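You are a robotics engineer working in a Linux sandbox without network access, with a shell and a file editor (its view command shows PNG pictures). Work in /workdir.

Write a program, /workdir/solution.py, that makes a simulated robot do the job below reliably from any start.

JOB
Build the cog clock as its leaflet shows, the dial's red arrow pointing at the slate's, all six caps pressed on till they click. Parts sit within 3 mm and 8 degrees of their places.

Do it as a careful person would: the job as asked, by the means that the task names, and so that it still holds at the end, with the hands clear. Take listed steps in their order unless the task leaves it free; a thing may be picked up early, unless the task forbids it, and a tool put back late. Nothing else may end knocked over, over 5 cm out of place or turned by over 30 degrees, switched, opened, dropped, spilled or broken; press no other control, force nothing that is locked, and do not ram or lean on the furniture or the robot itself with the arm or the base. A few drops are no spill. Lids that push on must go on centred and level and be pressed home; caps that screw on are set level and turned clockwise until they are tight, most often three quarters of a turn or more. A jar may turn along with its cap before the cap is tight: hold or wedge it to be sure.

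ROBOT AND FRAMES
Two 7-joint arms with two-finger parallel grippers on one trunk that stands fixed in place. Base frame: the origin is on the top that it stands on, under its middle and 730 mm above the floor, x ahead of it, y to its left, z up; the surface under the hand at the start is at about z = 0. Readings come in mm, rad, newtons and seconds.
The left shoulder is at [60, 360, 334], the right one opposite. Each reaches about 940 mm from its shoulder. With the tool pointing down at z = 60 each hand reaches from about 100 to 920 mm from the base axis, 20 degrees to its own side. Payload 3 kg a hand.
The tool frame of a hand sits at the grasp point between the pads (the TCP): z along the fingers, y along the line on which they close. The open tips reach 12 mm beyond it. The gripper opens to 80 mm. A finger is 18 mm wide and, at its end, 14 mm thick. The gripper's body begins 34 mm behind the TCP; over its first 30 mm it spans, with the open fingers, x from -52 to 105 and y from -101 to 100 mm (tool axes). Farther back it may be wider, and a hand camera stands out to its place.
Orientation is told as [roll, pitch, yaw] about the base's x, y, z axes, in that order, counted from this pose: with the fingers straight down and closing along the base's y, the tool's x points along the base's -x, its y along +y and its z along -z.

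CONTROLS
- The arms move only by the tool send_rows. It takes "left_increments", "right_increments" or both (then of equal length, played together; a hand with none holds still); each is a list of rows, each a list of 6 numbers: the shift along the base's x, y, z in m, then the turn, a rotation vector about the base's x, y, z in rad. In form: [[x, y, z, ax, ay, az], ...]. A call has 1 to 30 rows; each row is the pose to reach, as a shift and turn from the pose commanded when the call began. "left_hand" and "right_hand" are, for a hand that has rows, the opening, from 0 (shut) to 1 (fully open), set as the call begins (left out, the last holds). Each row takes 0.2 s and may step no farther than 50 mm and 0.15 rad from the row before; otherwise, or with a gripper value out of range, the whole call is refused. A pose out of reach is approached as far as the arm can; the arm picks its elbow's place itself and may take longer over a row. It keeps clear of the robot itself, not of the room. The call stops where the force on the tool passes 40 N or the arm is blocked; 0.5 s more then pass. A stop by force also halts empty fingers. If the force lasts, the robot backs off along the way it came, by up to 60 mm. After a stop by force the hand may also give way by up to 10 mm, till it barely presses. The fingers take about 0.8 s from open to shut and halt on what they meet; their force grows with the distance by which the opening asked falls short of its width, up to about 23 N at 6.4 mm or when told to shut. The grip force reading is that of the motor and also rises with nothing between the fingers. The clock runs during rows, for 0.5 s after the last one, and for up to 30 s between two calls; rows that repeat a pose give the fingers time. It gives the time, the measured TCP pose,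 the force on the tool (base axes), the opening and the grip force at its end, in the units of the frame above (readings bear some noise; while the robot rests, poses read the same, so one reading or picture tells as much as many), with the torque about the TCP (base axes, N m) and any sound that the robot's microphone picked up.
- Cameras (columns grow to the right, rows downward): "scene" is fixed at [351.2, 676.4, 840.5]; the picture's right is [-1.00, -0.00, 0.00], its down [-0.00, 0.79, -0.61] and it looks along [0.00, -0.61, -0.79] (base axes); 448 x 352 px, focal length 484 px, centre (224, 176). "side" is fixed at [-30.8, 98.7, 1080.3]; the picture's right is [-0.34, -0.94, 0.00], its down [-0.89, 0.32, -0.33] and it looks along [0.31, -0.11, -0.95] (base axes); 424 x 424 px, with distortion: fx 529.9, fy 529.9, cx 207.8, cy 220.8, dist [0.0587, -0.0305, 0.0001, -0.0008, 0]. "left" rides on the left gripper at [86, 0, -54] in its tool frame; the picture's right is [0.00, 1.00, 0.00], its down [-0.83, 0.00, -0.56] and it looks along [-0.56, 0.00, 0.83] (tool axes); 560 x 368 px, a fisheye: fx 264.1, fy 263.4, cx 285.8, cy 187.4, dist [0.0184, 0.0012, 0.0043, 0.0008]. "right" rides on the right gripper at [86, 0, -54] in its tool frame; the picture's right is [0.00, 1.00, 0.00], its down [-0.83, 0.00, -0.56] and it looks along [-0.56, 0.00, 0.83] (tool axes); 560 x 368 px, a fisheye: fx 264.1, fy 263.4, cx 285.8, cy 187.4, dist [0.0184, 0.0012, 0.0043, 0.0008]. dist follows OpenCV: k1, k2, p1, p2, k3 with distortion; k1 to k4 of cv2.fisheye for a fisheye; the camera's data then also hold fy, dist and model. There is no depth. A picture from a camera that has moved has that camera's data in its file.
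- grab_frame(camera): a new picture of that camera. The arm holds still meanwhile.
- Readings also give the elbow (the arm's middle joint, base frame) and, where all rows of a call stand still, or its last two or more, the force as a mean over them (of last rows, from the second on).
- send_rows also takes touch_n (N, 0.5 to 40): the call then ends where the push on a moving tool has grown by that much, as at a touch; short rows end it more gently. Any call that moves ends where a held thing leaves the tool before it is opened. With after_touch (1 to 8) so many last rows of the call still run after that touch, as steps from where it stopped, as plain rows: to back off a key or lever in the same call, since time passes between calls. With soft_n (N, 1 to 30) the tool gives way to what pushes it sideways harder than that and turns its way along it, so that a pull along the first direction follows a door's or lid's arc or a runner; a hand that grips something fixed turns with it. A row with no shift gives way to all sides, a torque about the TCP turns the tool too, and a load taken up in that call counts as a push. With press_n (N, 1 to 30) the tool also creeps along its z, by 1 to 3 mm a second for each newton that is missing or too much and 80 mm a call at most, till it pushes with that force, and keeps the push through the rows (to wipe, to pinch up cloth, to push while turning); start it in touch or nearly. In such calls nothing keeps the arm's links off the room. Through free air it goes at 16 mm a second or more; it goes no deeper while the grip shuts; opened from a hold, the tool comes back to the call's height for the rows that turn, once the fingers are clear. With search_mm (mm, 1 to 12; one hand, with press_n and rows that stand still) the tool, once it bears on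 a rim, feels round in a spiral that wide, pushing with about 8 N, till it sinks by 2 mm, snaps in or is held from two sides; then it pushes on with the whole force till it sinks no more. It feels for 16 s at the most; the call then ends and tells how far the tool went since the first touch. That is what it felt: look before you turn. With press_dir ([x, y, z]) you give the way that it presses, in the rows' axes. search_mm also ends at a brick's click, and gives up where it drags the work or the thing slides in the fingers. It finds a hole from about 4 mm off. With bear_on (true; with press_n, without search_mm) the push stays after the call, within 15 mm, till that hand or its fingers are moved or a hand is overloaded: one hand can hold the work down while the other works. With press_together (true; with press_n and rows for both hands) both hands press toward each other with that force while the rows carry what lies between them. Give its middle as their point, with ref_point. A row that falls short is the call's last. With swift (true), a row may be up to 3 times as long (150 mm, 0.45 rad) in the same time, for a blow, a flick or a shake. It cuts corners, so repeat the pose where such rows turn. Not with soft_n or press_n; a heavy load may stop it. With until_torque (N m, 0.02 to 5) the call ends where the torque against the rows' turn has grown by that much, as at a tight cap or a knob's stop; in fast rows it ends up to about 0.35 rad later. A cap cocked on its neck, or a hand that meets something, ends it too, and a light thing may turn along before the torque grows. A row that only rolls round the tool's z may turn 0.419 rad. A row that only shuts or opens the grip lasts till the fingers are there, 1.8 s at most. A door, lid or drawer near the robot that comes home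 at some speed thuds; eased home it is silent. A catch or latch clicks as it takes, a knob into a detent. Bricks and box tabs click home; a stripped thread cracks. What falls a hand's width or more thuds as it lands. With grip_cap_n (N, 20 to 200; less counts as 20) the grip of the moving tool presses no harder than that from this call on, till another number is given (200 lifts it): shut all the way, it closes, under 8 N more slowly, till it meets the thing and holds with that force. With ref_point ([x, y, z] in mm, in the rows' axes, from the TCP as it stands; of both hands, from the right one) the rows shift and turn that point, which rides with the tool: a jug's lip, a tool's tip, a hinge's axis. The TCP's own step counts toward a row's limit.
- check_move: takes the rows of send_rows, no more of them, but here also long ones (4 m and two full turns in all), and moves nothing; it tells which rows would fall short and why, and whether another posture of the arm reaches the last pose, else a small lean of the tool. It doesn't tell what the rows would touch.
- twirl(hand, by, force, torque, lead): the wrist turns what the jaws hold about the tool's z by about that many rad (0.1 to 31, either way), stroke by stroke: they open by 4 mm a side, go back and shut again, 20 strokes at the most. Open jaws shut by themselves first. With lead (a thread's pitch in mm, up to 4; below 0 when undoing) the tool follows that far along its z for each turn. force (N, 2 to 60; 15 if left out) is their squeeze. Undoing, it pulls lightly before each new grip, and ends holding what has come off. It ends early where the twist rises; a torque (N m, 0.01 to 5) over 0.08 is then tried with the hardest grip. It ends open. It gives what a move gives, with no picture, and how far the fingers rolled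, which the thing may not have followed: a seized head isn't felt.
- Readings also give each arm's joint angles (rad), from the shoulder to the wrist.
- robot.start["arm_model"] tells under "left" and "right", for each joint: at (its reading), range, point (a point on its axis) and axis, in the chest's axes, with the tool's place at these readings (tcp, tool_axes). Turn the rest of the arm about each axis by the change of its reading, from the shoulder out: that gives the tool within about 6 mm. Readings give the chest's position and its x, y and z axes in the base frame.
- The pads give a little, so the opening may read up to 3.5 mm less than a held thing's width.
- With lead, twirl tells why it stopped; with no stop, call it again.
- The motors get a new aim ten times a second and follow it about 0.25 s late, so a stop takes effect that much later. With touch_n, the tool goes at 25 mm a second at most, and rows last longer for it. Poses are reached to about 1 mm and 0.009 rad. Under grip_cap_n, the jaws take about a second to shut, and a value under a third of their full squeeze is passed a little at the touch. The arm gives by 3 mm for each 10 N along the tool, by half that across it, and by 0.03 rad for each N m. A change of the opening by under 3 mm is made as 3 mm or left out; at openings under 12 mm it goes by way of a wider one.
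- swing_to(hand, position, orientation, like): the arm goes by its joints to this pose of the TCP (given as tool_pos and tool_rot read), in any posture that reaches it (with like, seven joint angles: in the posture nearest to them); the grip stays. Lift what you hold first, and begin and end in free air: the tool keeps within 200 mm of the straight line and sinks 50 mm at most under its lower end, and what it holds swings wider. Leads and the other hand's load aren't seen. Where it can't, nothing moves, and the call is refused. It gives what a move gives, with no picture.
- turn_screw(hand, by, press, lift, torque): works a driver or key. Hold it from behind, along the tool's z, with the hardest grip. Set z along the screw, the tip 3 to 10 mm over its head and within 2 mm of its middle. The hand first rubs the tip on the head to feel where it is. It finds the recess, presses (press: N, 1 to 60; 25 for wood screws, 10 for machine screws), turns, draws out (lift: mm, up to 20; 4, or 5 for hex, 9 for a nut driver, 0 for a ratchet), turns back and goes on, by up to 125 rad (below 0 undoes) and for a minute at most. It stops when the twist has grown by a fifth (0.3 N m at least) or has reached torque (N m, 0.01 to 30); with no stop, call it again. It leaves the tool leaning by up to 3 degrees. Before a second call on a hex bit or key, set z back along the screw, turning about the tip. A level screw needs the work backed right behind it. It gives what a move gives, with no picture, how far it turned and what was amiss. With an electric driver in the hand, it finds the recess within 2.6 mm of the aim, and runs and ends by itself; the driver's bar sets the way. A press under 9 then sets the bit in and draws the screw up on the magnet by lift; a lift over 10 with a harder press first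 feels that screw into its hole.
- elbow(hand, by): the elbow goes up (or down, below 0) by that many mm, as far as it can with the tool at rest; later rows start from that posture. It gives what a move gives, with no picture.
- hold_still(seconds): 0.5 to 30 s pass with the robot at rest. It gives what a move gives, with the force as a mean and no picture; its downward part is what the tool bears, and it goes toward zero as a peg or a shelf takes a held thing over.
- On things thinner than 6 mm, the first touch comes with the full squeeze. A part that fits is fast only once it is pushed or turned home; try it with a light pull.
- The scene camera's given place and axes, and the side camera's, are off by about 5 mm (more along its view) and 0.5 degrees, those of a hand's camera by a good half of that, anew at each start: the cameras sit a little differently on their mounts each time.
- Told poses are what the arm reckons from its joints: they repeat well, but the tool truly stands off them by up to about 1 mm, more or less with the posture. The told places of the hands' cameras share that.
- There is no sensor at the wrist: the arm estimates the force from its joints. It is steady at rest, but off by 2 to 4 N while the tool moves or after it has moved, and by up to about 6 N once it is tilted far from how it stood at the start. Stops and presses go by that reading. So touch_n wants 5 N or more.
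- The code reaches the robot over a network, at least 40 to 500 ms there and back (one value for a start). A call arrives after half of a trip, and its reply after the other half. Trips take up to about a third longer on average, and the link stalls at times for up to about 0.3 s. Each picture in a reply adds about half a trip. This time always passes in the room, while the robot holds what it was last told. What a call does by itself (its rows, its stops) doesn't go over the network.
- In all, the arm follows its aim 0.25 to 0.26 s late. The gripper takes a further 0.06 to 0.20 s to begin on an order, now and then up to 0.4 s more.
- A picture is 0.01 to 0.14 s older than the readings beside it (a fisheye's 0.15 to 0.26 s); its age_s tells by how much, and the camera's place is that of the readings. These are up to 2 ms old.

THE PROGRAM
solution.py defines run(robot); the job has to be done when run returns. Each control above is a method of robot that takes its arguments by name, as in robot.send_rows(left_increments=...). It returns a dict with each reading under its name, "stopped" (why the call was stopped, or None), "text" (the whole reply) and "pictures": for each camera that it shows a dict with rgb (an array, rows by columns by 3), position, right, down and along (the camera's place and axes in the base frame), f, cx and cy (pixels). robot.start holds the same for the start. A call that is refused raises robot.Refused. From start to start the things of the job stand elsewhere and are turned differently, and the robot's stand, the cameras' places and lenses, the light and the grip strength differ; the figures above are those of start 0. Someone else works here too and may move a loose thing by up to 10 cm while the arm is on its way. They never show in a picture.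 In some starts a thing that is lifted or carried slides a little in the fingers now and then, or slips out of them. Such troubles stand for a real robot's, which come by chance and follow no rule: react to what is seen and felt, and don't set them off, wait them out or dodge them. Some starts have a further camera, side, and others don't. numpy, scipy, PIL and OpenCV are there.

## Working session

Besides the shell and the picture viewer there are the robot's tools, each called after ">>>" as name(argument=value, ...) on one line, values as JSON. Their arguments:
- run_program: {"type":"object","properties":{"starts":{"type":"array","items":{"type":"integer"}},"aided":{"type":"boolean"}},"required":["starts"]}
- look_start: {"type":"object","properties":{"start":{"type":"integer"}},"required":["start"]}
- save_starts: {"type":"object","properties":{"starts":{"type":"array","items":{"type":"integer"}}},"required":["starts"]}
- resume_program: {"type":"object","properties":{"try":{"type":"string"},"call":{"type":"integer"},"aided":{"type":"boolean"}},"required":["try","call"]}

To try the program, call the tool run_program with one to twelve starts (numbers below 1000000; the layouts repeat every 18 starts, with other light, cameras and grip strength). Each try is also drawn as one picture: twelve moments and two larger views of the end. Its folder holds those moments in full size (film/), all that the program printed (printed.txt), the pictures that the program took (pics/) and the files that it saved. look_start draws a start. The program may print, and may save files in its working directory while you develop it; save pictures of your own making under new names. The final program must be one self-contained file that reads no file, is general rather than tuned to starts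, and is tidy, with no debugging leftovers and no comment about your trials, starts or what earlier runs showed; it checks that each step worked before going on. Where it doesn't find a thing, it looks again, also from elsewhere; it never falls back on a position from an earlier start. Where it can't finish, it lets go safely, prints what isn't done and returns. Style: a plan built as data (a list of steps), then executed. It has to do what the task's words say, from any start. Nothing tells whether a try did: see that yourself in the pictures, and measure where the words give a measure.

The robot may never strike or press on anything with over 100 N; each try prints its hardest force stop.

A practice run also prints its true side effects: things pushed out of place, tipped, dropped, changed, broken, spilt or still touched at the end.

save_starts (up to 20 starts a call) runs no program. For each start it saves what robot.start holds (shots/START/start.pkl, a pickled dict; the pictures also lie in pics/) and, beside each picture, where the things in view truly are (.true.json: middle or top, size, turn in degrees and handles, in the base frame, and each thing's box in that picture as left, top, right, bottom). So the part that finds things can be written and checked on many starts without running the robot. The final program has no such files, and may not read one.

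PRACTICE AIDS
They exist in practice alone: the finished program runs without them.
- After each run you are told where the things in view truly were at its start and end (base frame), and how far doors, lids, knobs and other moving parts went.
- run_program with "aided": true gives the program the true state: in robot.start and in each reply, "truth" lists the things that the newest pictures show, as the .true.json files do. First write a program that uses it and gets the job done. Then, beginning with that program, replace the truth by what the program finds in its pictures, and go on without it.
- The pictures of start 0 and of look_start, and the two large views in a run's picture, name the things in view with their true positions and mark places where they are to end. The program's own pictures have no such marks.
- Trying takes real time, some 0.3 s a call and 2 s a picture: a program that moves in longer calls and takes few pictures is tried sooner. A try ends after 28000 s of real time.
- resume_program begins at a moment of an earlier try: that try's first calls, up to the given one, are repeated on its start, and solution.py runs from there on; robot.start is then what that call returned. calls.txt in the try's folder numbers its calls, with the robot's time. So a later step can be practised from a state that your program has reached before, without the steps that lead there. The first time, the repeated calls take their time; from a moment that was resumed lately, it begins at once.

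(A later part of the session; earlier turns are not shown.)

```bash
cd /workdir && cat dev/src/30_vision.py dev/src/55_recognition.py
```

```text
# ---------------------------------------------------------------- pictures

CAMERA_MOUNT = Pose([86, 0, -54], np.c_[Y, [-0.8268, 0, -0.5625], [-0.5625, 0, 0.8268]])
PAD_CORNERS = np.array([[10.7, 8.2, 6.85], [10.1, 8.4, -6.95], [-5.6, 6.95, -7.65]])


def mirrored_boxes(low, high, opening):
    """A box on one finger, given from the pad's face outward, and its twin on the other finger."""
    low, high = np.add(low, Y * opening / 2), np.add(high, Y * opening / 2)
    return [(low, high), (np.array([low[0], -high[1], low[2]]), np.array([high[0], -low[1], high[2]]))]


def finger_boxes(opening):
    pieces = [([-9, 0, -6], [9, 14, 12]), ([-9, 5, -14], [9, 21, -6]), ([-10, 9, -22], [10, 26, -14]), ([-10.5, 3, -34], [10.5, 26.5, -22])]
    return [box for low, high in pieces for box in mirrored_boxes(low, high, opening)]


BODY_BOXES = [(np.array(low), np.array(high)) for low, high in [
    ([-19, -101, -46], [19, 101, -34]), ([-32, -104, -105], [32, 104, -46]), ([-52, -23, -88], [-28, 23, -45]),
    ([20, -15, -105], [105, 15, -61]), ([78, -15, -82], [97, 15, -50]), ([-46, -46, -210], [46, 46, -105])]]


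def sample(image, pixels, kind=cv2.INTER_LINEAR):
    pixels = np.ascontiguousarray(pixels, np.float32)
    grid = pixels if pixels.ndim == 3 else pixels[:, None]
    values = cv2.remap(image, grid, None, kind, borderMode=cv2.BORDER_REPLICATE)
    return values if pixels.ndim == 3 else values[:, 0]


class View:
    """A picture from a hand's fisheye camera.

    The mount is the camera's true place on the tool. Colours are kept as tint (log of red and of blue over
    green), which shadows hardly change, and as light (log of brightness).
    """

    def __init__(self, picture, opening, mount=CAMERA_MOUNT):
        axes = np.array([picture["right"], picture["down"], picture["along"]], float).T
        self.tool = Pose(picture["position"], Rotation.from_matrix(axes).as_matrix()) @ CAMERA_MOUNT.inv
        self.pose = self.tool @ mount
        self.opening, self.mask = opening, None
        self.focal = np.array([picture["f"], picture["fy"]])
        self.centre = np.array([picture["cx"], picture["cy"]])
        self.lens = np.r_[picture["dist"][::-1], 1]
        rgb = np.asarray(picture["rgb"], np.float32)
        self.size = np.array(rgb.shape[1::-1])
        logs = np.log(cv2.GaussianBlur(rgb, (0, 0), 0.7) + 4)
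        self.tint = np.dstack([logs[..., 0] - logs[..., 1], logs[..., 2] - logs[..., 1]])
        self.light = logs.mean(axis=2)
        self.slopes = self.colour_slopes(rgb)
        self.blockers = [(Solid.box(*box), self.tool) for box in finger_boxes(opening) + BODY_BOXES[:1]]

    @staticmethod
    def colour_slopes(rgb):
        """Gradients of brightness and of two colour contrasts, relative to the brightness around."""
        around = cv2.GaussianBlur(rgb, (0, 0), 6.0) + 14
        smooth = cv2.GaussianBlur(rgb, (0, 0), 0.6)
        mix = np.array([[1 / 3, 1 / 3, 1 / 3], [2, -2, 0], [0, -1.4, 1.4]], np.float32)
        return [(cv2.Scharr(smooth, -1, dx, 1 - dx, scale=1 / 32) / around) @ mix.T for dx in (1, 0)]

    def project(self, points):
        q = (np.asarray(points, float) - self.pose.pos) @ self.pose.rot
        r = np.hypot(q[..., 0], q[..., 1]) + 1e-9
        theta = np.arctan2(r, q[..., 2])
        return self.centre + self.focal * q[..., :2] * (theta * np.polyval(self.lens, theta ** 2) / r)[..., None]

    def rays(self, pixels):
        xy = (np.asarray(pixels, float) - self.centre) / self.focal
        bent = np.linalg.norm(xy, axis=-1) + 1e-9
        theta = bent
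        for _ in range(6):
            theta = bent / np.polyval(self.lens, theta ** 2)
        return np.concatenate([xy * (np.sin(theta) / bent)[..., None], np.cos(theta)[..., None]], -1) @ self.pose.rot.T

    def on_level(self, pixels, z):
        """Where the rays of these pixels meet the level plane at height z."""
        rays = self.rays(pixels)
        return self.pose.pos + rays * ((z - self.pose.pos[2]) / np.minimum(rays[..., 2], -1e-3))[..., None]

    @property
    def pixels(self):
        return np.dstack(np.meshgrid(np.arange(self.size[0]), np.arange(self.size[1])))

    def scale(self, point):
        """Pixels to the millimetre at a point."""
        return self.focal[0] / np.linalg.norm(point - self.pose.pos)

    def unhidden(self):
        """The pixels that show the top and not the robot."""
        if self.mask is None:
            coarse = self.pixels[2::4, 2::4]
            seen = self.sees(self.on_level(coarse.reshape(-1, 2), 2), ROBOT_BLOCKERS).reshape(coarse.shape[:2])
            self.mask = cv2.resize(cv2.erode(np.uint8(seen), np.ones((3, 3))), self.size) > 0
        return self.mask

    def board_tint(self):
        """The tints seen where the middle of the work lies; most of these are the board's."""
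        ground = self.on_level(self.pixels[::4, ::4], BOARD_TOP)
        return self.tint[::4, ::4][self.unhidden()[::4, ::4] & (np.abs(ground[..., 0] - 340) < 170) & (np.abs(ground[..., 1]) < 380)]

    def in_frame(self, pixels, border=4):
        inside = np.all((pixels > border) & (pixels < self.size - 1 - border), axis=-1)
        return inside & (np.linalg.norm((pixels - self.centre) / self.focal, axis=-1) < 1.02)

    def sees(self, points, blockers=()):
        seen = self.in_frame(self.project(points))
        for solid, pose in [*self.blockers, *blockers]:
            back = pose.inv
            seen[seen] = ~solid.hides(back @ points[seen], back @ self.pose.pos)
        return seen


# ---------------------------------------------------------------- fitting a shape to pictures


class Trace:
    """The edges of a shape at a pose that one view should show."""

    STEP = 0.5

    def __init__(self, shape, pose, view, blockers, colour=None):
        eye = pose.inv @ view.pose.pos
        to_eye = unit(eye - shape.points)
        facing_a, facing_b = (shape.face_a * to_eye).sum(1), (shape.face_b * to_eye).sum(1)
        paint = shape.style >= Shape.PAINT
        outline = ((facing_a > 0) != (facing_b > 0)) & ~paint
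        crease = (shape.style == Shape.CREASE) & (np.minimum(facing_a, facing_b) > 0.1)
        keep = np.flatnonzero(outline | crease | (paint & (facing_a > 0.2)))
        for solid in shape.solids:
            keep = keep[~solid.hides(shape.points[keep], eye)]
        keep = keep[view.sees(pose @ shape.points[keep], blockers)]
        self.view, self.colour, self.count = view, colour, len(keep)
        self.style, self.outline, self.paint = shape.style[keep], outline[keep], paint[keep]
        self.firm = self.outline | self.paint
        across = unit(np.cross(to_eye[keep], shape.along[keep]))
        outward = shape.face_b[keep] + shape.face_a[keep] * ~self.paint[:, None]
        self.across = (across * np.where((across * outward).sum(1) < 0, -1, 1)[:, None]) @ pose.rot.T
        self.points = pose @ shape.points[keep]
        self.pixels = view.project(self.points)
        normal = view.project(self.points + self.across) - self.pixels
        self.scale, self.normal = np.linalg.norm(normal, axis=1), unit(normal)[:, None]
        self.length = np.linalg.norm(view.project(self.points + shape.along[keep] @ pose.rot.T) - self.pixels, axis=1)

    def evidence(self, shifts, kind=cv2.INTER_CUBIC):
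        """For each piece of edge and each shift in pixels: the strength of a like edge there, and the belief in it."""
        places, normal = self.pixels[:, None] + shifts, self.normal
        gx, gy = (sample(slope, places, kind) for slope in self.view.slopes)
        over, beside = gx * normal[..., :1] + gy * normal[..., 1:], gy * normal[..., :1] - gx * normal[..., 1:]
        strength = np.maximum(np.linalg.norm(over, axis=2) - 0.6 * np.linalg.norm(beside, axis=2), 0)
        strength[self.paint[:, None] & (over[..., 0] > 0)] = 0
        for style, sign in (Shape.LIGHT_LINE, 1), (Shape.DARK_LINE, -1):
            rows = self.style == style
            if rows.any():
                flanks = [sum(sample(slope, (places + 1.5 * side * normal)[rows], kind)[..., 0] * normal[rows, :, i]
                              for i, slope in enumerate(self.view.slopes)) * -side * sign for side in (-1, 1)]
                strength[rows] = np.sqrt(np.maximum(flanks, 0).prod(axis=0))
        belief = strength ** 2 / (strength ** 2 + 0.04 ** 2)
        if self.colour:
            own = 0.15 + 0.85 * self.colour.likeness(sample(self.view.tint, places - 1.5 * normal))
            if self.colour.dark:
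                own = own * np.where(over[..., 0] > 0, 1, 0.3)
            belief[self.outline] *= own[self.outline]
        return strength, belief

    def matches(self, reach):
        """For each piece of edge: how many pixels off its best match within the reach lies, and the trust in that match."""
        offsets = np.arange(-reach, reach + 0.01, self.STEP)
        s, belief = self.evidence(offsets[:, None] * self.normal)
        peak = (s[:, 1:-1] >= s[:, :-2]) & (s[:, 1:-1] > s[:, 2:])
        merit = peak * belief[:, 1:-1] * np.exp(-0.5 * (offsets[1:-1] / (0.6 * reach)) ** 2)
        rows, best = np.arange(self.count), (merit * s[:, 1:-1] ** 0.3).argmax(axis=1) + 1
        before, top, after = s[rows, best - 1], s[rows, best], s[rows, best + 1]
        fine = np.clip(0.5 * (after - before) / (2 * top - before - after + 1e-9), -0.5, 0.5)
        return offsets[best] + self.STEP * fine, belief[rows, best] * (merit.max(axis=1) > 0)

    def net(self, match, doubt):
        """The length of edge found, less a toll on the length sought that the doubt adds to."""
        weight, toll = self.length * np.where(self.firm, 1, 0.6), np.where(self.firm, 0.4, 0.25) + doubt
        return weight @ match - weight @ toll


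def freedom(shifts=(), turns=()):
    """The ways in which a fit may move a pose: each vector's length is the likely shift in mm or turn in degrees."""
    return np.transpose([np.r_[v, 0, 0, 0] for v in shifts] + [np.r_[0, 0, 0, np.radians(v)] for v in turns])


FREE = freedom(5 * np.eye(3), 15 * np.eye(3))
FLAT = freedom([5 * X, 5 * Y], [30 * Z])


class Fit:
    """A shape that is moved, within its freedom, till its edges lie on edges in the views.

    Each view may stand off its told place by the play. Net tells how well the views bear the pose out,
    and share is the part of the outline that was found.
    """

    def __init__(self, shape, pose, views, ways=FREE, blockers=(), colour=None, play=0.0, doubt=0.0):
        self.shape, self.pose, self.views, self.ways = shape, pose, views, ways
        self.blockers, self.colour, self.play, self.doubt = blockers, colour, play, doubt
        self.moved = np.zeros(ways.shape[1] + 3 * len(views))
        self.net = self.share = 0.0

    def traces(self):
        nudges = self.play * self.moved[self.ways.shape[1]:].reshape(-1, 3)
        traces = [Trace(self.shape, self.pose.shifted(nudge), view, self.blockers, self.colour) for view, nudge in zip(self.views, nudges)]
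        return {i: trace for i, trace in enumerate(traces) if trace.count}

    def seek(self, radius):
        """Slides the shape level, by up to the radius in mm, to where the views show most of its edges."""
        steps = np.arange(-radius, radius + 1.0)
        shifts = np.array([(x, y, 0) for x, y in product(steps, steps)])
        score = np.zeros((len(steps), len(steps)), np.float32)
        for trace in self.traces().values():
            middle = trace.points.mean(axis=0)
            _, belief = trace.evidence(trace.view.project(middle + shifts) - trace.view.project(middle), cv2.INTER_LINEAR)
            own = np.float32(trace.net(belief, self.doubt)).reshape(score.shape)
            score += 0.3 * own + 0.7 * cv2.dilate(own, None)
        self.pose, self.net = self.pose.shifted(shifts[score.argmax()]), score.max()
        return self

    def refine(self, *reaches):
        """One round for each reach, the distance in pixels within which edges are sought."""
        for reach in reaches:
            traces, pivot = self.traces(), self.pose @ self.shape.points.mean(axis=0)
            if not traces:
                break
            slope = np.vstack([t.scale[:, None] * np.c_[np.c_[t.across, np.cross(t.points - pivot, t.across)] @ self.ways,
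                               np.kron(np.eye(len(self.views))[i], self.play * t.across)] for i, t in traces.items()])
            offset, trust = np.hstack([trace.matches(reach) for trace in traces.values()])
            trust = trust * np.hstack([t.length * np.where(t.firm, 1, 0.4) for t in traces.values()]) / 8
            step = np.zeros_like(self.moved)
            for width in (reach, reach / 2, reach / 4):
                weight = trust / (1 + ((offset - slope @ step) / width) ** 2)
                step = np.linalg.solve(np.eye(len(step)) + slope.T @ (slope * weight[:, None]), slope.T @ (weight * offset) - self.moved)
            self.moved = self.moved + step
            change = self.ways @ step[:self.ways.shape[1]]
            self.pose = self.pose.turned(Rotation.from_rotvec(change[3:]).as_matrix(), pivot).shifted(change[:3])
        return self

    def judge(self, slack=0.8):
        net = found = sought = 0.0
        for trace in self.traces().values():
            offset, trust = trace.matches(max(2.5, 2 * slack))
            match = trust * np.exp(-0.5 * (offset / slack) ** 2)
            net += trace.net(match, self.doubt)
            found += trace.length[trace.firm] @ match[trace.firm]
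            sought += trace.length[trace.firm].sum()
        self.net, self.share = net, found / (sought + 5)
        return self


def best(fits, count):
    return sorted(fits, key=lambda fit: -fit.net)[:count]


def best_fit(fits, *reaches):
    return best((fit.refine(*reaches).judge() for fit in fits), 1)[0]


def pad_shape(opening):
    """The edges of the dark finger pads that stand out in the hand's own pictures."""
    shape = Shape(1.0)
    for side in (-1, 1):
        tip, heel, far = (PAD_CORNERS + Y * opening / 2) * [1, side, 1]
        inward = -side * Y
        shape.edge(heel + Z, tip - Z, X, inward, Shape.PAINT)
        shape.edge(heel + 1.3 * inward - X, far + X, -Z, inward, Shape.PAINT)
        shape.edge(tip + inward, tip + 6 * inward, X, -Z, Shape.PAINT)
        shape.edge(far + inward, far + 5 * inward, -Z, X, Shape.PAINT)
    return shape


def find_mount(picture, opening):
    """Where the camera truly sits on its hand, judged by where it sees the finger pads."""
    view, pads = View(picture, opening), pad_shape(opening)
    view.blockers = []
    guesses = [view.tool @ Pose(CAMERA_MOUNT.rot @ offset) for offset in product((-4, 0, 4), (-4, 0, 4), (-4, 4))]
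    fit = best_fit([Fit(pads, guess, [view], freedom(20 * np.eye(3))) for guess in guesses], 8, 6, 4, 3, 2, 2)
    return CAMERA_MOUNT.shifted(-(view.tool.inv @ fit.pose).pos)


def commonest_tint(tints):
    """The densest cluster among the redder half of these tints."""
    centre = np.median(tints[tints[:, 0] > np.median(tints[:, 0])], axis=0)
    for _ in range(5):
        centre = tints[np.linalg.norm(tints - centre, axis=1) < 0.05].mean(axis=0)
    return centre




# ---------------------------------------------------------------- telling parts and their poses


def resting_turns(kind):
    """The rotations at which the round body of a part may rest on level ground."""
    if kind in DISCS:
        return [turn(Z, yaw) for yaw in np.arange(0, kind.period, 12) if yaw == 0 or kind.family == "wheel"]
    lying = [turn(Z, yaw) @ turn(X, 90) for yaw in range(0, 360 if kind.family == "cap" else 180, 20)]
    return [np.eye(3), *lying] + [turn(X, 180)] * (kind.family == "cap")


def settled(kind, rot, middle, ground):
    """The pose at which a part, turned so and with its hub over the middle, touches the ground."""
    pose = Pose(middle - rot @ kind.core, rot)
    hull = pose @ kind.hull
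    return pose.shifted(Z * np.max(ground(hull) - hull[:, 2]))


def part_fit(kind, pose, views, ways, blockers=(), play=0.8, doubt=0.0):
    return Fit(kind.shape, pose, views, ways, blockers, None if kind.family == "dial" else kind.colour, play, doubt)


def body_fits(scene, kind, spot, views):
    """The best fits of a part without its blade: flat on each level nearby, or leaning on a step between two."""
    middle = spot.middle
    around = middle + np.c_[np.vstack([circle(kind.reach + 6), circle(spot.spread)]), np.zeros(48)]
    levels, uphill = np.unique(scene.ground(around)), (around - middle).T @ scene.ground(around)
    body = replace(kind, shape=hub(kind.hub, kind.height), hull=drum(kind.hub, 0, kind.height)) if kind.family == "hand" else kind
    flat = [(settled(body, rot, middle, lambda _: level), FLAT, 0.02 * (rot[2, 2] < 0.9)) for level in levels for rot in resting_turns(kind)]
    leans = [turn(np.cross(uphill, Z), degrees) for degrees in ((10, 20) if kind in DISCS else (15, 30, 45)) if len(levels) > 1]
    leaning = [(settled(body, lean @ rot, middle, lambda _: level), FREE, 0.05) for level in levels[:-1] for lean in leans for rot in resting_turns(kind)]
    fits = [part_fit(body, pose, views, ways, scene.blockers(), doubt=doubt).seek(spot.spread) for pose, ways, doubt in flat + leaning]
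    return best((fit.refine(4, 3, 3, 2).judge() for fit in best(fits, 12)), 4)


def spun_fits(kind, fit):
    """The best fits of a dial or hand among all its turns about the axis that a fit has found."""
    flips = [np.eye(3)] + [turn(X, 180)] * (kind.family == "hand")
    poses = [fit.pose.turned(fit.pose.rot @ turn(Z, yaw) @ flip @ fit.pose.rot.T, fit.pose @ kind.core) for yaw in range(0, 360, 6) for flip in flips]
    fits = best((part_fit(kind, pose, fit.views[-1:], fit.ways, fit.blockers).judge(2.5) for pose in poses), 3)
    return [part_fit(kind, spun.pose, fit.views, fit.ways, fit.blockers, doubt=fit.doubt).refine(5, 4, 3, 2).judge() for spun in fits]


def convincing(kind, fit):
    return fit.share > (0.27 if kind.colour.dark else 0.38)


def recognise(scene, kinds, spot, views):
    """The loose part that the views show at the spot, or None."""
    found = []
    for kind in kinds:
        fits = body_fits(scene, kind, spot, views)
        if kind.period == 360:
            fits = [spun for fit in fits[:2] for spun in spun_fits(kind, fit)]
        fits += [part_fit(kind, fit.pose, views, FREE, fit.blockers, doubt=0.05).refine(5, 4, 3, 3, 2, 2).judge() for fit in best(fits, 3)]
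        for fit in fits:
            part = Part(kind, fit.pose)
            apart = all(np.linalg.norm(part.middle - other.middle) > 8 for other in scene.built)
            if convincing(kind, fit) and apart and np.min(part.hull[:, 2] - scene.ground(part.hull, -4)) > -4:
                found.append((fit.net, part))
    return max(found, key=lambda entry: entry[0])[1].head_up() if found else None
```

```bash
cd /workdir && cat dev/src/50_scene.py dev/src/60_room.py dev/src/65_grasps.py
```

```text
# ---------------------------------------------------------------- finding things

LEAFLET_LEAN, LEAFLET_TOP = 63.0, 270.0
POST = [(Solid.box(low, high), Pose()) for low, high in [
    ([-52, -52, 0], [52, 52, 60]), ([-130, -34, 60], [78, 34, 145]), ([-28, -28, 60], [28, 28, 600])]]
PEDESTALS = [(Shape().prism(outline, 0, top).solids[0], Pose([60, y, 0])) for y in (360, -360) for outline, top in [
    (circle(70, 12), 420), ([(-160, -62), (5, -94), (25, -60), (25, 60), (5, 94), (-160, 62)], 22),
    ([(-150, -58), (0, -70), (0, 70), (-150, 58)], 120)]]
ROBOT_BLOCKERS = POST + PEDESTALS


class Grid:
    """A level raster of cells about a pose."""

    def __init__(self, frame, low, high, cell):
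        self.frame, self.cell = frame, cell
        self.xs, self.ys = (np.arange(a, b, cell) for a, b in zip(low, high))
        self.points = frame @ np.dstack([*np.meshgrid(self.xs, self.ys, indexing="ij"), np.zeros((len(self.xs), len(self.ys)))])

    def at_height(self, z):
        return self.points * [1, 1, 0] + np.multiply.outer(z, Z)

    def near(self, point, radius):
        return np.linalg.norm((self.points - point)[..., :2], axis=-1) < radius


def rectified(view, points):
    """The tint and light that a view shows at points, and a weight that grows with its sharpness there."""
    pixels, offset = view.project(points), view.pose.pos - points
    sharpness = np.maximum(2e4 * offset[..., 2] / np.linalg.norm(offset, axis=-1) ** 3, 0)
    seen = (sample(np.float32(view.unhidden()), pixels) > 0.99) & view.in_frame(pixels)
    return sample(np.float32(np.dstack([view.tint, view.light])), pixels), seen * sharpness ** 4


def blend(layers):
    """The weighted mean of layers of values; 0 where none has weight."""
    return sum(np.atleast_3d(values) * weight[..., None] for values, weight in layers) / (sum(weight for _, weight in layers)[..., None] + 1e-20)


def standing_out(colours, usable, step):
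    """How each cell differs from those around it. Edges that run along the raster, as the board's do, don't count."""
    known, contrasts = np.where(usable[..., None], colours, np.float32(np.nan)), []
    for axis in (0, 1):
        row = np.sort(np.stack([np.roll(known, k * step, axis) for k in range(-5, 6)], axis=-1))
        middle = np.maximum(np.isfinite(row).sum(axis=-1, keepdims=True) - 1, 0) // 2
        change = np.nan_to_num(known - np.take_along_axis(row, middle, -1)[..., 0])
        contrasts.append(np.dstack([change[..., :2] / 0.085, change[..., 2] / np.where(change[..., 2] > 0, 0.25, 0.7)]))
    first = np.linalg.norm(contrasts[0], axis=2) < np.linalg.norm(contrasts[1], axis=2)
    return np.clip(np.where(first[..., None], *contrasts), -3, 3)


def largest(mask):
    _, labels, stats, _ = cv2.connectedComponentsWithStats(np.uint8(mask))
    return labels == 1 + stats[1:, cv2.CC_STAT_AREA].argmax() if len(stats) > 1 else mask


def rectangle_distance(pose, half, points):
    """How far points lie outside a level rectangle; below 0 inside it."""
    beyond = np.abs((pose.inv @ points)[..., :2]) - half
    return np.linalg.norm(np.maximum(beyond, 0), axis=-1) + np.minimum(beyond.max(axis=-1), 0)


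@dataclass(eq=False)
class Spot:
    """Something that has not been seen from close by: the kinds that it may be, the room it takes, and how far off it may lie."""
    kinds: list
    middle: np.ndarray
    hull: np.ndarray
    weight: float
    spread: int = 10


@dataclass(eq=False)
class Part:
    """A part whose kind and pose are known."""
    kind: Kind
    pose: Pose
    weight = 1.0

    @property
    def kinds(self):
        return [self.kind]

    @property
    def middle(self):
        return self.pose @ self.kind.core

    @property
    def hull(self):
        return self.pose @ self.kind.hull

    def carried(self, by):
        return Part(self.kind, by @ self.pose)

    def head_up(self):
        """A spacer is alike at both ends, so the upper one counts as its head."""
        flipped = self.kind.family == "spacer" and self.pose.tilt > 90
        return Part(self.kind, self.pose.turned(turn(self.pose.rot[:, 0], 180), self.middle)) if flipped else self


class Scene:
    """What is known of the board, the slate, the surroundings and the parts."""

    def __init__(self, views):
        self.loose, self.seated, self.slate, self.stale = [], [], None, False
        self.find_board(views)
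        self.find_surroundings(views)

    @property
    def built(self):
        return [part.carried(self.slate) for part in self.seated]

    def find_board(self, views):
        grid = Grid(Pose(), (-100, -800), (800, 800), 2.5)
        layers = [rectified(view, grid.at_height(BOARD_TOP)) for view in views]
        share = blend([(np.linalg.norm(colours[..., :2], axis=2) < 0.09, weight) for colours, weight in layers])
        mask = largest(cv2.morphologyEx(np.uint8(share[..., 0] > 0.5), cv2.MORPH_OPEN, np.ones((7, 7))))
        if mask.sum() * grid.cell ** 2 < 5e4:
            raise Trouble("the board is not in sight")
        centre, size, degrees = cv2.minAreaRect(np.float32(grid.points[mask][:, :2]))
        self.board, self.board_half = Pose([*centre, BOARD_TOP], turn(Z, wrap(degrees, 90))), np.sort(size) / 2
        for axis, sign in [(0, -1), (0, 1), (1, -1), (1, 1)] * 2:
            self.fit_board_side(views, axis, sign)
        beside = (self.board_distance(grid.points) > 15) & (self.board_distance(grid.points) < 70)
        self.table_tint = np.median(blend(layers)[beside & (sum(weight for _, weight in layers) > 0)][:, :2], axis=0)

    def fit_board_side(self, views, axis, sign):
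        out, side = sign * np.eye(3)[axis], Shape(6.0)
        middle, along = out * self.board_half[axis], np.eye(3)[1 - axis] * self.board_half[1 - axis]
        side.edge(middle - along, middle + along, Z, out, Shape.SMOOTH)
        ways = freedom([10 * self.board.rot @ out], [2 * Z][axis:])
        moved = self.board.inv @ Fit(side, self.board, views, ways, ROBOT_BLOCKERS).refine(6, 4, 3).pose
        outward = (moved @ middle - middle) @ out
        self.board = self.board @ Pose(out * outward / 2, turn(Z, moved.yaw / 2))
        self.board_half[axis] += outward / 2

    def find_surroundings(self, views):
        """Measures how far the table reaches to each side, and where the leaflet stands behind the board."""
        grid = Grid(self.board, (-520, -760), (420, 760), 3.0)
        table = np.zeros(grid.points.shape[:2], bool)
        for view in views:
            green = (np.linalg.norm(view.tint - self.table_tint, axis=2) < 0.08) & view.unhidden()
            pixels = view.project(grid.at_height(0))
            table |= (sample(np.float32(green), pixels) > 0.9) & view.in_frame(pixels)
        table = cv2.morphologyEx(np.uint8(table), cv2.MORPH_OPEN, np.ones((3, 3))) > 0
        across = grid.ys[table[np.abs(grid.xs) < self.board_half[0]].mean(axis=0) > 0.3]
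        along = grid.xs[table[:, np.abs(grid.ys) < self.board_half[1]].mean(axis=1) > 0.15]
        self.table_low, self.table_high = np.array([along.min(), across.min()]), np.array([along.max(), across.max()])
        behind = grid.xs - self.board_half[0]
        covered = largest((table[(behind > 75) & (behind < 120)].mean(axis=0) < 0.2)[None] & (np.abs(grid.ys) < self.board_half[1] + 60))[0]
        feet = (table[:, covered] * np.where(behind < 75, grid.xs, 0)[:, None]).max(axis=0) + grid.cell
        slope, foot = siegelslopes(np.maximum(feet, self.board_half[0]), grid.ys[covered])
        self.leaflet = self.board @ Pose([foot, 0, -BOARD_TOP], turn(Z, -np.degrees(np.arctan(slope))))
        self.leaflet_span = grid.ys[covered].min(), grid.ys[covered].max()

    def board_distance(self, points):
        return rectangle_distance(self.board, self.board_half, points)

    def ground(self, points, margin=0.0):
        """The height of the table, the board, the slate or a seated wheel under points."""
        height = np.where(self.board_distance(points) < margin, BOARD_TOP, 0.0)
        if self.slate is not None:
            height[rectangle_distance(self.slate, SLATE_HALF, points) < margin] = SLATE_TOP
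        for kind, foot in [(part.kind, self.slate @ part.pose.pos) for part in self.seated if part.kind in DISCS]:
            over = np.linalg.norm((points - foot)[..., :2], axis=-1) < kind.reach + margin
            height[over] = np.maximum(height[over], foot[2] + DISC)
        return height

    def expect(self, part, spread=10):
        """Notes that a part should have come to rest under the place where it was last."""
        drop = Z * (self.ground(part.middle[None])[0] - part.hull[:, 2].min())
        self.loose.append(Spot([part.kind], part.middle + drop, part.hull + drop, 2.0, spread))

    def blockers(self):
        """What may hide the edges of a part."""
        found = [(Solid.box([*-self.board_half + 1, -BOARD_TOP], [*self.board_half - 1, -1]), self.board), *ROBOT_BLOCKERS]
        if self.slate is not None:
            found.append((Solid.box([*-SLATE_HALF + 3, -12], [*SLATE_HALF - 3, -1]), self.slate))
        return found + [(solid, part.pose) for part in self.built for solid in part.kind.shape.solids]

    def find_slate(self, views):
        """Finds the slate anywhere on the board. Tells whether it was found."""
        grid = Grid(self.board, -self.board_half - 160, self.board_half + 160, 3.0)
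        layers = [rectified(view, grid.at_height(SLATE_TOP)) for view in views]
        image = np.float32(blend([(np.where((c[..., 1] > 0.05) & (c[..., 0] < -0.1), 1, -1), weight) for c, weight in layers])[..., 0])
        patch, tries = Grid(Pose(), (-150, -150), (151, 151), grid.cell), []
        for degrees in range(0, 180, 3):
            distance = rectangle_distance(Pose(rot=turn(Z, degrees)), SLATE_HALF, patch.points)
            score = cv2.filter2D(image, -1, np.float32(-np.sign(distance) * (distance > -25) * (distance < 12)))
            tries.append((score.max(), degrees, grid.at_height(SLATE_TOP).reshape(-1, 3)[score.argmax()]))
        _, degrees, centre = max(tries, key=lambda t: t[0])
        fits = [Fit(SLATE, Pose(centre, self.board.rot @ turn(Z, degrees + half)), views, FLAT, play=1) for half in (0, 180)]
        fit = best_fit(fits, 8, 6, 4, 3, 3)
        if fit.share > 0.28:
            self.slate = fit.pose
        return fit.share > 0.28

    def open_ground(self, points):
        """Which points lie on the table or the board, clear of the slate, the leaflet and the robot."""
        local, paper = (self.board.inv @ points)[..., :2], self.leaflet.inv @ points
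        clear = np.all((local > self.table_low + 8) & (local < self.table_high - 8), axis=-1)
        beside = np.maximum(self.leaflet_span[0] - paper[..., 1], paper[..., 1] - self.leaflet_span[1])
        clear &= (paper[..., 0] < -3) | (beside > 10 + paper[..., 0])
        clear &= rectangle_distance(self.slate, SLATE_HALF, points) > 3
        for solid, pose in ROBOT_BLOCKERS:
            clear &= solid.distance(pose.inv @ points) > 2
        return clear

    def spots(self, views, grid):
        """Places in the grid where something lies, each with the kinds of part that it may be."""
        points = grid.at_height(self.ground(grid.points) + 5)
        free, found = self.open_ground(points), []
        layers = [rectified(view, points) for view in views]
        tint = blend(layers)[..., :2]
        for kind in sorted(DISCS, key=lambda kind: -kind.reach):
            radius, size = kind.hull[:, 0].max(), int(55 / grid.cell)
            r = grid.cell * np.hypot(*np.ogrid[-size:size + 1, -size:size + 1])
            ring, halo = np.abs(r - radius + 5) < 2, np.abs(r - radius - 5) < 2
            match = cv2.filter2D(np.float32(free * kind.colour.likeness(tint)), -1, np.float32(ring / ring.sum() - 0.8 * halo / halo.sum()))
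            centre = points.reshape(-1, 3)[match.argmax()]
            if match.max() > 0.3:
                found.append(Spot([kind], centre, kind.hull + centre - 5 * Z, 1.0))
                free &= ~grid.near(centre, radius + 8)
        contrast = blend([(standing_out(colours, free & (weight > 0), round(8 / grid.cell)), weight) for colours, weight in layers])
        strength = np.linalg.norm(contrast, axis=2) * free
        count, labels = cv2.connectedComponents(np.uint8(strength > 0.8))
        for label in range(1, count):
            blob = labels == label
            if blob.sum() * grid.cell ** 2 > 40 and strength[blob].max() > 1.1:
                core = blob & (strength >= np.median(strength[blob]))
                bright = contrast[core][:, 2].mean() > -0.3
                likeness = [kind.colour.likeness(tint[core]).mean() * (kind.colour is not (BLACK if bright else PEARL)) for kind in SMALL]
                if max(likeness) > 0.15:
                    kinds, cells = [kind for kind, like in zip(SMALL, likeness) if like > 0.7 * max(likeness)], points[blob]
                    hull = np.vstack([cells[::2] + Z * (z - 5) for z in np.arange(max(kind.height for kind in kinds), 0, -8)])
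                    weight = max(likeness) * min(1, len(cells) * grid.cell ** 2 / 150)
                    found.append(Spot(kinds, points[core].mean(axis=0), hull, weight))
        return found


# ---------------------------------------------------------------- keeping clear

ALOFT = 160.0
GATES = {side: Pose([410, 200 * sign, 230], TOOL_DOWN) for side, sign in SIDES.items()}
PARKED = {side: Pose([340, 390 * sign, 430], TOOL_DOWN) for side, sign in SIDES.items()}


def hand_boxes(opening, berth=0.0):
    """The fingers and the body of the hand, the body widened by the berth."""
    return np.array(finger_boxes(opening) + [(low - berth * (X + Y), high + berth * (X + Y)) for low, high in BODY_BOXES])


def boxes_gaps(boxes, points):
    """How far each point lies outside all of the boxes."""
    beyond = np.maximum(boxes[:, 0] - points[:, None], points[:, None] - boxes[:, 1])
    return (np.linalg.norm(np.maximum(beyond, 0), axis=-1) + np.minimum(beyond.max(axis=-1), 0)).min(axis=1)


def box_points(boxes, spacing):
    """Points along the edges of boxes."""
    points = []
    for low, high in boxes:
        lattice = np.array(list(product(*(np.linspace(a, b, int((b - a) / spacing) + 2) for a, b in zip(low, high)))))
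        points.append(lattice[((lattice == low) | (lattice == high)).sum(axis=1) >= 2])
    return np.vstack(points)


@cache
def hand_points(opening):
    return box_points(hand_boxes(opening), 45)


def placed(poses, points):
    """The points as each of the poses carries them."""
    return np.einsum("nij,kj->nki", [pose.rot for pose in poses], points) + np.array([pose.pos for pose in poses])[:, None]


def solids_gap(solids, points):
    return np.min([solid.distance(pose.inv @ points) for solid, pose in solids], axis=0)


def outline_points(pose, half):
    corners = np.c_[half * [[1, 1], [-1, 1], [-1, -1], [1, -1]], [0] * 4]
    return pose @ np.vstack([np.linspace(a, b, int(np.linalg.norm(b - a) / 6)) for a, b in zip(corners, np.roll(corners, 1, axis=0))])


class Room:
    """What a hand has to keep clear of: the ground, walls and leaflet, and things as points with margins."""

    def __init__(self, scene, aim=None):
        self.ground = scene.ground
        face = np.array([-np.sin(np.radians(LEAFLET_LEAN)), 0, np.cos(np.radians(LEAFLET_LEAN))])
        low, high = scene.leaflet_span
        leaflet = Solid([face, Z, -Y, Y], [6 * face, LEAFLET_TOP * Z, (low - 10) * Y, (high + 10) * Y])
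        walls = [Solid([Y], [scene.table_low[1] * Y]), Solid([-X], [scene.table_high[0] * X])]
        self.solids = [(leaflet, scene.leaflet)] + [(wall, scene.board) for wall in walls]
        pins = np.vstack([np.linspace([x, y, 0], [x, y, height], height // 4) for x, y, height in PINS.values()])
        clouds = [(outline_points(scene.board, scene.board_half + 1), 0), (outline_points(scene.slate, SLATE_HALF + 1), 0),
                  (scene.slate @ (pins - 2.5 * Z), 2.5), *((part.hull, 0) for part in scene.built),
                  *((thing.hull, 0 if thing is aim else 1.5) for thing in scene.loose)]
        self.points = np.vstack([points for points, _ in clouds])
        self.margins = np.concatenate([[margin] * len(points) for points, margin in clouds])

    def floor_gaps(self, poses, points):
        """For each pose: how far the points that it carries stay above the ground."""
        points = placed(poses, points)
        return (points[..., 2] - self.ground(points, 1.5)).min(axis=1)

    def wall_gaps(self, poses, balls):
        """For each pose: how far the hand and the balls of the arm stay from the walls and the leaflet."""
        hand = solids_gap(self.solids, placed(poses, hand_points(80))).min(axis=1)
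        return np.minimum(hand, (solids_gap(self.solids, balls) - Linkage.RADII).min(axis=1))

    def thing_gap(self, pose, boxes, frame=Pose(), limit=25.0):
        """How far boxes, given in a frame on the tool, stay from the things."""
        points = (pose @ frame).inv @ self.points
        near = np.all((points > boxes[:, 0].min(axis=0) - limit) & (points < boxes[:, 1].max(axis=0) + limit), axis=1)
        return (boxes_gaps(boxes, points[near]) - self.margins[near]).min(initial=limit)

    def gap(self, poses, opening, load=None):
        """How far the hand, and the load in it, stay from the ground and the things in all of these poses."""
        gaps = [self.floor_gaps(poses, hand_points(opening)).min()] + [self.thing_gap(pose, hand_boxes(opening, 4)) for pose in poses]
        if load:
            box = np.array([[load.kind.hull.min(axis=0), load.kind.hull.max(axis=0)]])
            gaps += [self.floor_gaps(poses, load.hull[::5]).min()] + [self.thing_gap(pose, box, load.pose) for pose in poses]
        return min(gaps)

    def clear_way(self, poses, opening, margin, _arm=None):
        """The poses if the hand keeps the margin in all of them, else None."""
        return poses if all(self.gap([pose], opening) > margin for pose in reversed(poses)) else None

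    def passable(self, arm, way):
        """Whether the hand, its load and the arm keep clear of the room on this way."""
        return (self.wall_gaps(way, arm.linkage.balls(arm.linkage.solve(way)[0])).min() > 4
                and self.gap([way[0], *in_steps(way[0], way, 12, 6)], round(arm.opening), arm.load) > 8)


def body_gaps(arm, poses, postures):
    """For each pose: how much room the hand and the arm have to spare from the post, the pedestals and the other shoulder."""
    hand, balls, shoulder = placed(poses, hand_points(24)), arm.linkage.balls(postures), arm.linkage.points[0] * [1, -1, 1]
    gaps = [solids_gap(POST, hand) - 12, solids_gap(PEDESTALS, hand) - 25, np.linalg.norm(hand - shoulder, axis=2) - 112,
            solids_gap(POST, balls) - Linkage.RADII + 5, solids_gap(PEDESTALS, balls[:, 2:]) - Linkage.RADII[2:] + 10,
            np.linalg.norm(balls - shoulder, axis=2) - Linkage.RADII - 104]
    return np.hstack(gaps).min(axis=1)


def within_reach(arm, way, postures=None):
    """Whether the joints can follow the way, and it comes no nearer to the robot's body than it has to."""
    postures, slack = arm.linkage.solve(way) if postures is None else (postures, np.ones(1))
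    gaps = body_gaps(arm, way, postures)
    return slack.min() >= 0 and gaps.min() > min(5, gaps[0], gaps[-1]) - 2


def strain(arm, room, poses):
    """For each pose: a cost that grows as the arm nears its limits, the robot or the walls; infinite past them."""
    postures, slack = arm.linkage.solve(poses)
    body, walls = body_gaps(arm, poses, postures), room.wall_gaps(poses, arm.linkage.balls(postures))
    cost = 80 * np.maximum(0.28 - slack, 0) + np.maximum(20 - body, 0) + 6 * np.maximum(4 - body, 0) + np.maximum(30 - walls, 0)
    return np.where((slack > 0.01) & (body > -8) & (walls > 8), cost, np.inf)


def between(*postures):
    """The postures passed while the joints go evenly from one to the next."""
    return np.vstack([np.linspace(a, b, int(np.abs(b - a).max() / 0.1) + 2) for a, b in zip(postures, postures[1:])])


def crossings(arm, goal):
    """Ways to the goal as the joints would swing: directly, with both ends drawn away from the robot, and by the middle."""
    leave, enter = (pose.shifted(X * max(0, 300 - pose.pos[0])) for pose in (arm.aim, goal))
    end, first, last, middle = arm.linkage.solve([goal, leave, enter, Pose([400, 100 * SIDES[arm.side], 220], TOOL_DOWN)])[0]
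    first[6] = arm.posture[6] + wrap(first[6] - arm.posture[6], 2 * np.pi)
    middle[6] = (first[6] + last[6]) / 2
    for start, via, finish in (arm.aim, [arm.posture, end], goal), (leave, [first, last], enter), (leave, [first, middle, last], enter):
        yield [arm.aim, *in_steps(arm.aim, [start, *arm.linkage.poses(between(*via))[1:-1], finish, goal], 50, 10)]


def low_ways(arm, room, goal):
    """Free ways to the goal, each as low as it can be: up to some height, by a ramp or straight, across, and down."""
    for across, slope in product(crossings(arm, goal), (0.5, 100)):
        run = np.cumsum([0] + [np.linalg.norm((b.pos - a.pos)[:2]) for a, b in zip(across, across[1:])])
        line = np.linspace(arm.aim.pos[2], goal.pos[2], len(across))
        ceiling = 15 + np.minimum(line[0] + slope * (run + 3), line[-1] + slope * (run[-1] - run + 3))
        for floor in [0] + [height for height in (50, 70, 90, 110, 130, 160, 200, 260) if height > line.min()]:
            way = [Pose([*pose.pos[:2], z], pose.rot) for pose, z in zip(across, np.minimum(np.maximum(line, floor), ceiling))]
            if within_reach(arm, way) and (room is None or room.passable(arm, way)):
                yield way
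                break


def ways_up(arm, room, pose):
    """Free ways from the pose up into open air, where the arm can swing."""
    climb = max(ALOFT - pose.pos[2], 0)
    tops = [pose.shifted(share * (GATES[arm.side].pos - pose.pos) * (X + Y) + climb * Z) for share in (0, 0.2, 0.4, 0.6, 0.8)]
    costs = strain(arm, room, tops) + 2 * np.arange(len(tops))
    for i, rise in product(np.argsort(costs), (15, 45, ALOFT)):
        start, corner = (pose.shifted(min(height, climb) * Z) for height in (15, rise))
        way = [start, *in_steps(start, [corner, tops[i]], 40, 10)]
        if np.isfinite(costs[i]) and (i or rise == 15) and within_reach(arm, way) and room.passable(arm, way):
            yield way


# ---------------------------------------------------------------- ways to hold a part

OPENING = 27
PITCH_RANGE = (-33, 52)
UNSTEADY = 1000


@cache
def hub_places(kind, pitch, sideways):
    """Places between the pads for the middle of the hub, at this pitch of the tool to its axis, as (cost, place)."""
    line = np.linspace(-kind.core, kind.core, 41) @ tool_rot(0, pitch)
    places = []
    for x, z in product((-6, -3, 0, 3, 6) if sideways else (0,), np.arange(-3.5, 23, 1.5 if sideways else 1)):
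        points = line + [x, 0, z]
        covered = (np.abs(points[:, 0]) < 8.5) & (np.abs(points[:, 2] - 3) < 9)
        length = covered.mean() * kind.height
        if length > 3.5:
            places.append((2 * max(0, 7 - length) + 0.5 * abs(x) + 0.2 * np.linalg.norm(line[covered].mean(axis=0)), np.array([x, 0, z])))
    return sorted(places, key=lambda entry: entry[0])


def approaches(part, pitches, aligned):
    """Spins about the part's axis, and pitches to it, for fingers that close across the hub about level.

    The given pitches count from the part's axis if aligned, else from the vertical.
    """
    down = part.pose.rot.T @ -Z
    for spin in bearing(down) + np.arange(0, 360, 15):
        x, y, z = turn(Z, -spin) @ down
        if abs(y) < 0.52:
            yield from ((spin, round(pitch + (not aligned) * np.degrees(np.arctan2(-x, -z))), pitch) for pitch in pitches)


def holds(room, part, spin, pitch, sideways):
    """Tool poses with the hub between the pads that are clear of the ground and of the part's brim, as (cost, pose)."""
    kind, rot = part.kind, part.pose.rot @ tool_rot(spin, pitch)
    places = hub_places(kind, pitch, sideways)
    poses = [looking(part.middle, rot, place) for _, place in places]
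    fingers = np.array(finger_boxes(2 * kind.hub) + finger_boxes(OPENING))
    for (cost, _), pose, floor in zip(places, poses, room.floor_gaps(poses, hand_points(OPENING))):
        if floor > 1 and boxes_gaps(fingers, (pose.inv @ part.pose) @ kind.brim).min(initial=9) > 1.2:
            yield cost + max(0, 2.4 - floor), pose


def way_in(pose, back=30):
    return [pose.shifted(-distance * pose.axis) for distance in np.linspace(back, 0, 4)]


def set_down(load):
    """The best way to put a load down on level ground at the origin, upright if it can be, as (cost, tool pose)."""
    kind, ways = load.kind, []
    pitch = np.degrees(np.arctan2(load.pose.axis[0], -load.pose.axis[2]))
    tipping = np.degrees(np.arctan2(kind.hub, kind.height / 2))
    for rest, cost in (0, 0), (90, 60), (-90, 60), (180, 0 if kind.family == "spacer" else 120):
        lying, wanted = abs(rest) == 90, wrap(pitch + rest)
        lean = abs(wanted - np.clip(wanted, *PITCH_RANGE))
        tool = looking(np.zeros(3), tool_rot(0, np.clip(wanted, *PITCH_RANGE)), load.middle)
        height = max(-(tool @ load.hull)[:, 2].min(), 1.5 - (tool @ hand_points(OPENING))[:, 2].min())
        fall = height - (kind.hub if lying else kind.height / 2)
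        steady = lean < 0.65 * (90 - tipping if lying else tipping) and fall < 5
        ways.append((cost + 0.4 * lean + 3 * fall + UNSTEADY * (not steady), tool.shifted(height * Z)))
    return min(ways, key=lambda way: way[0])
```

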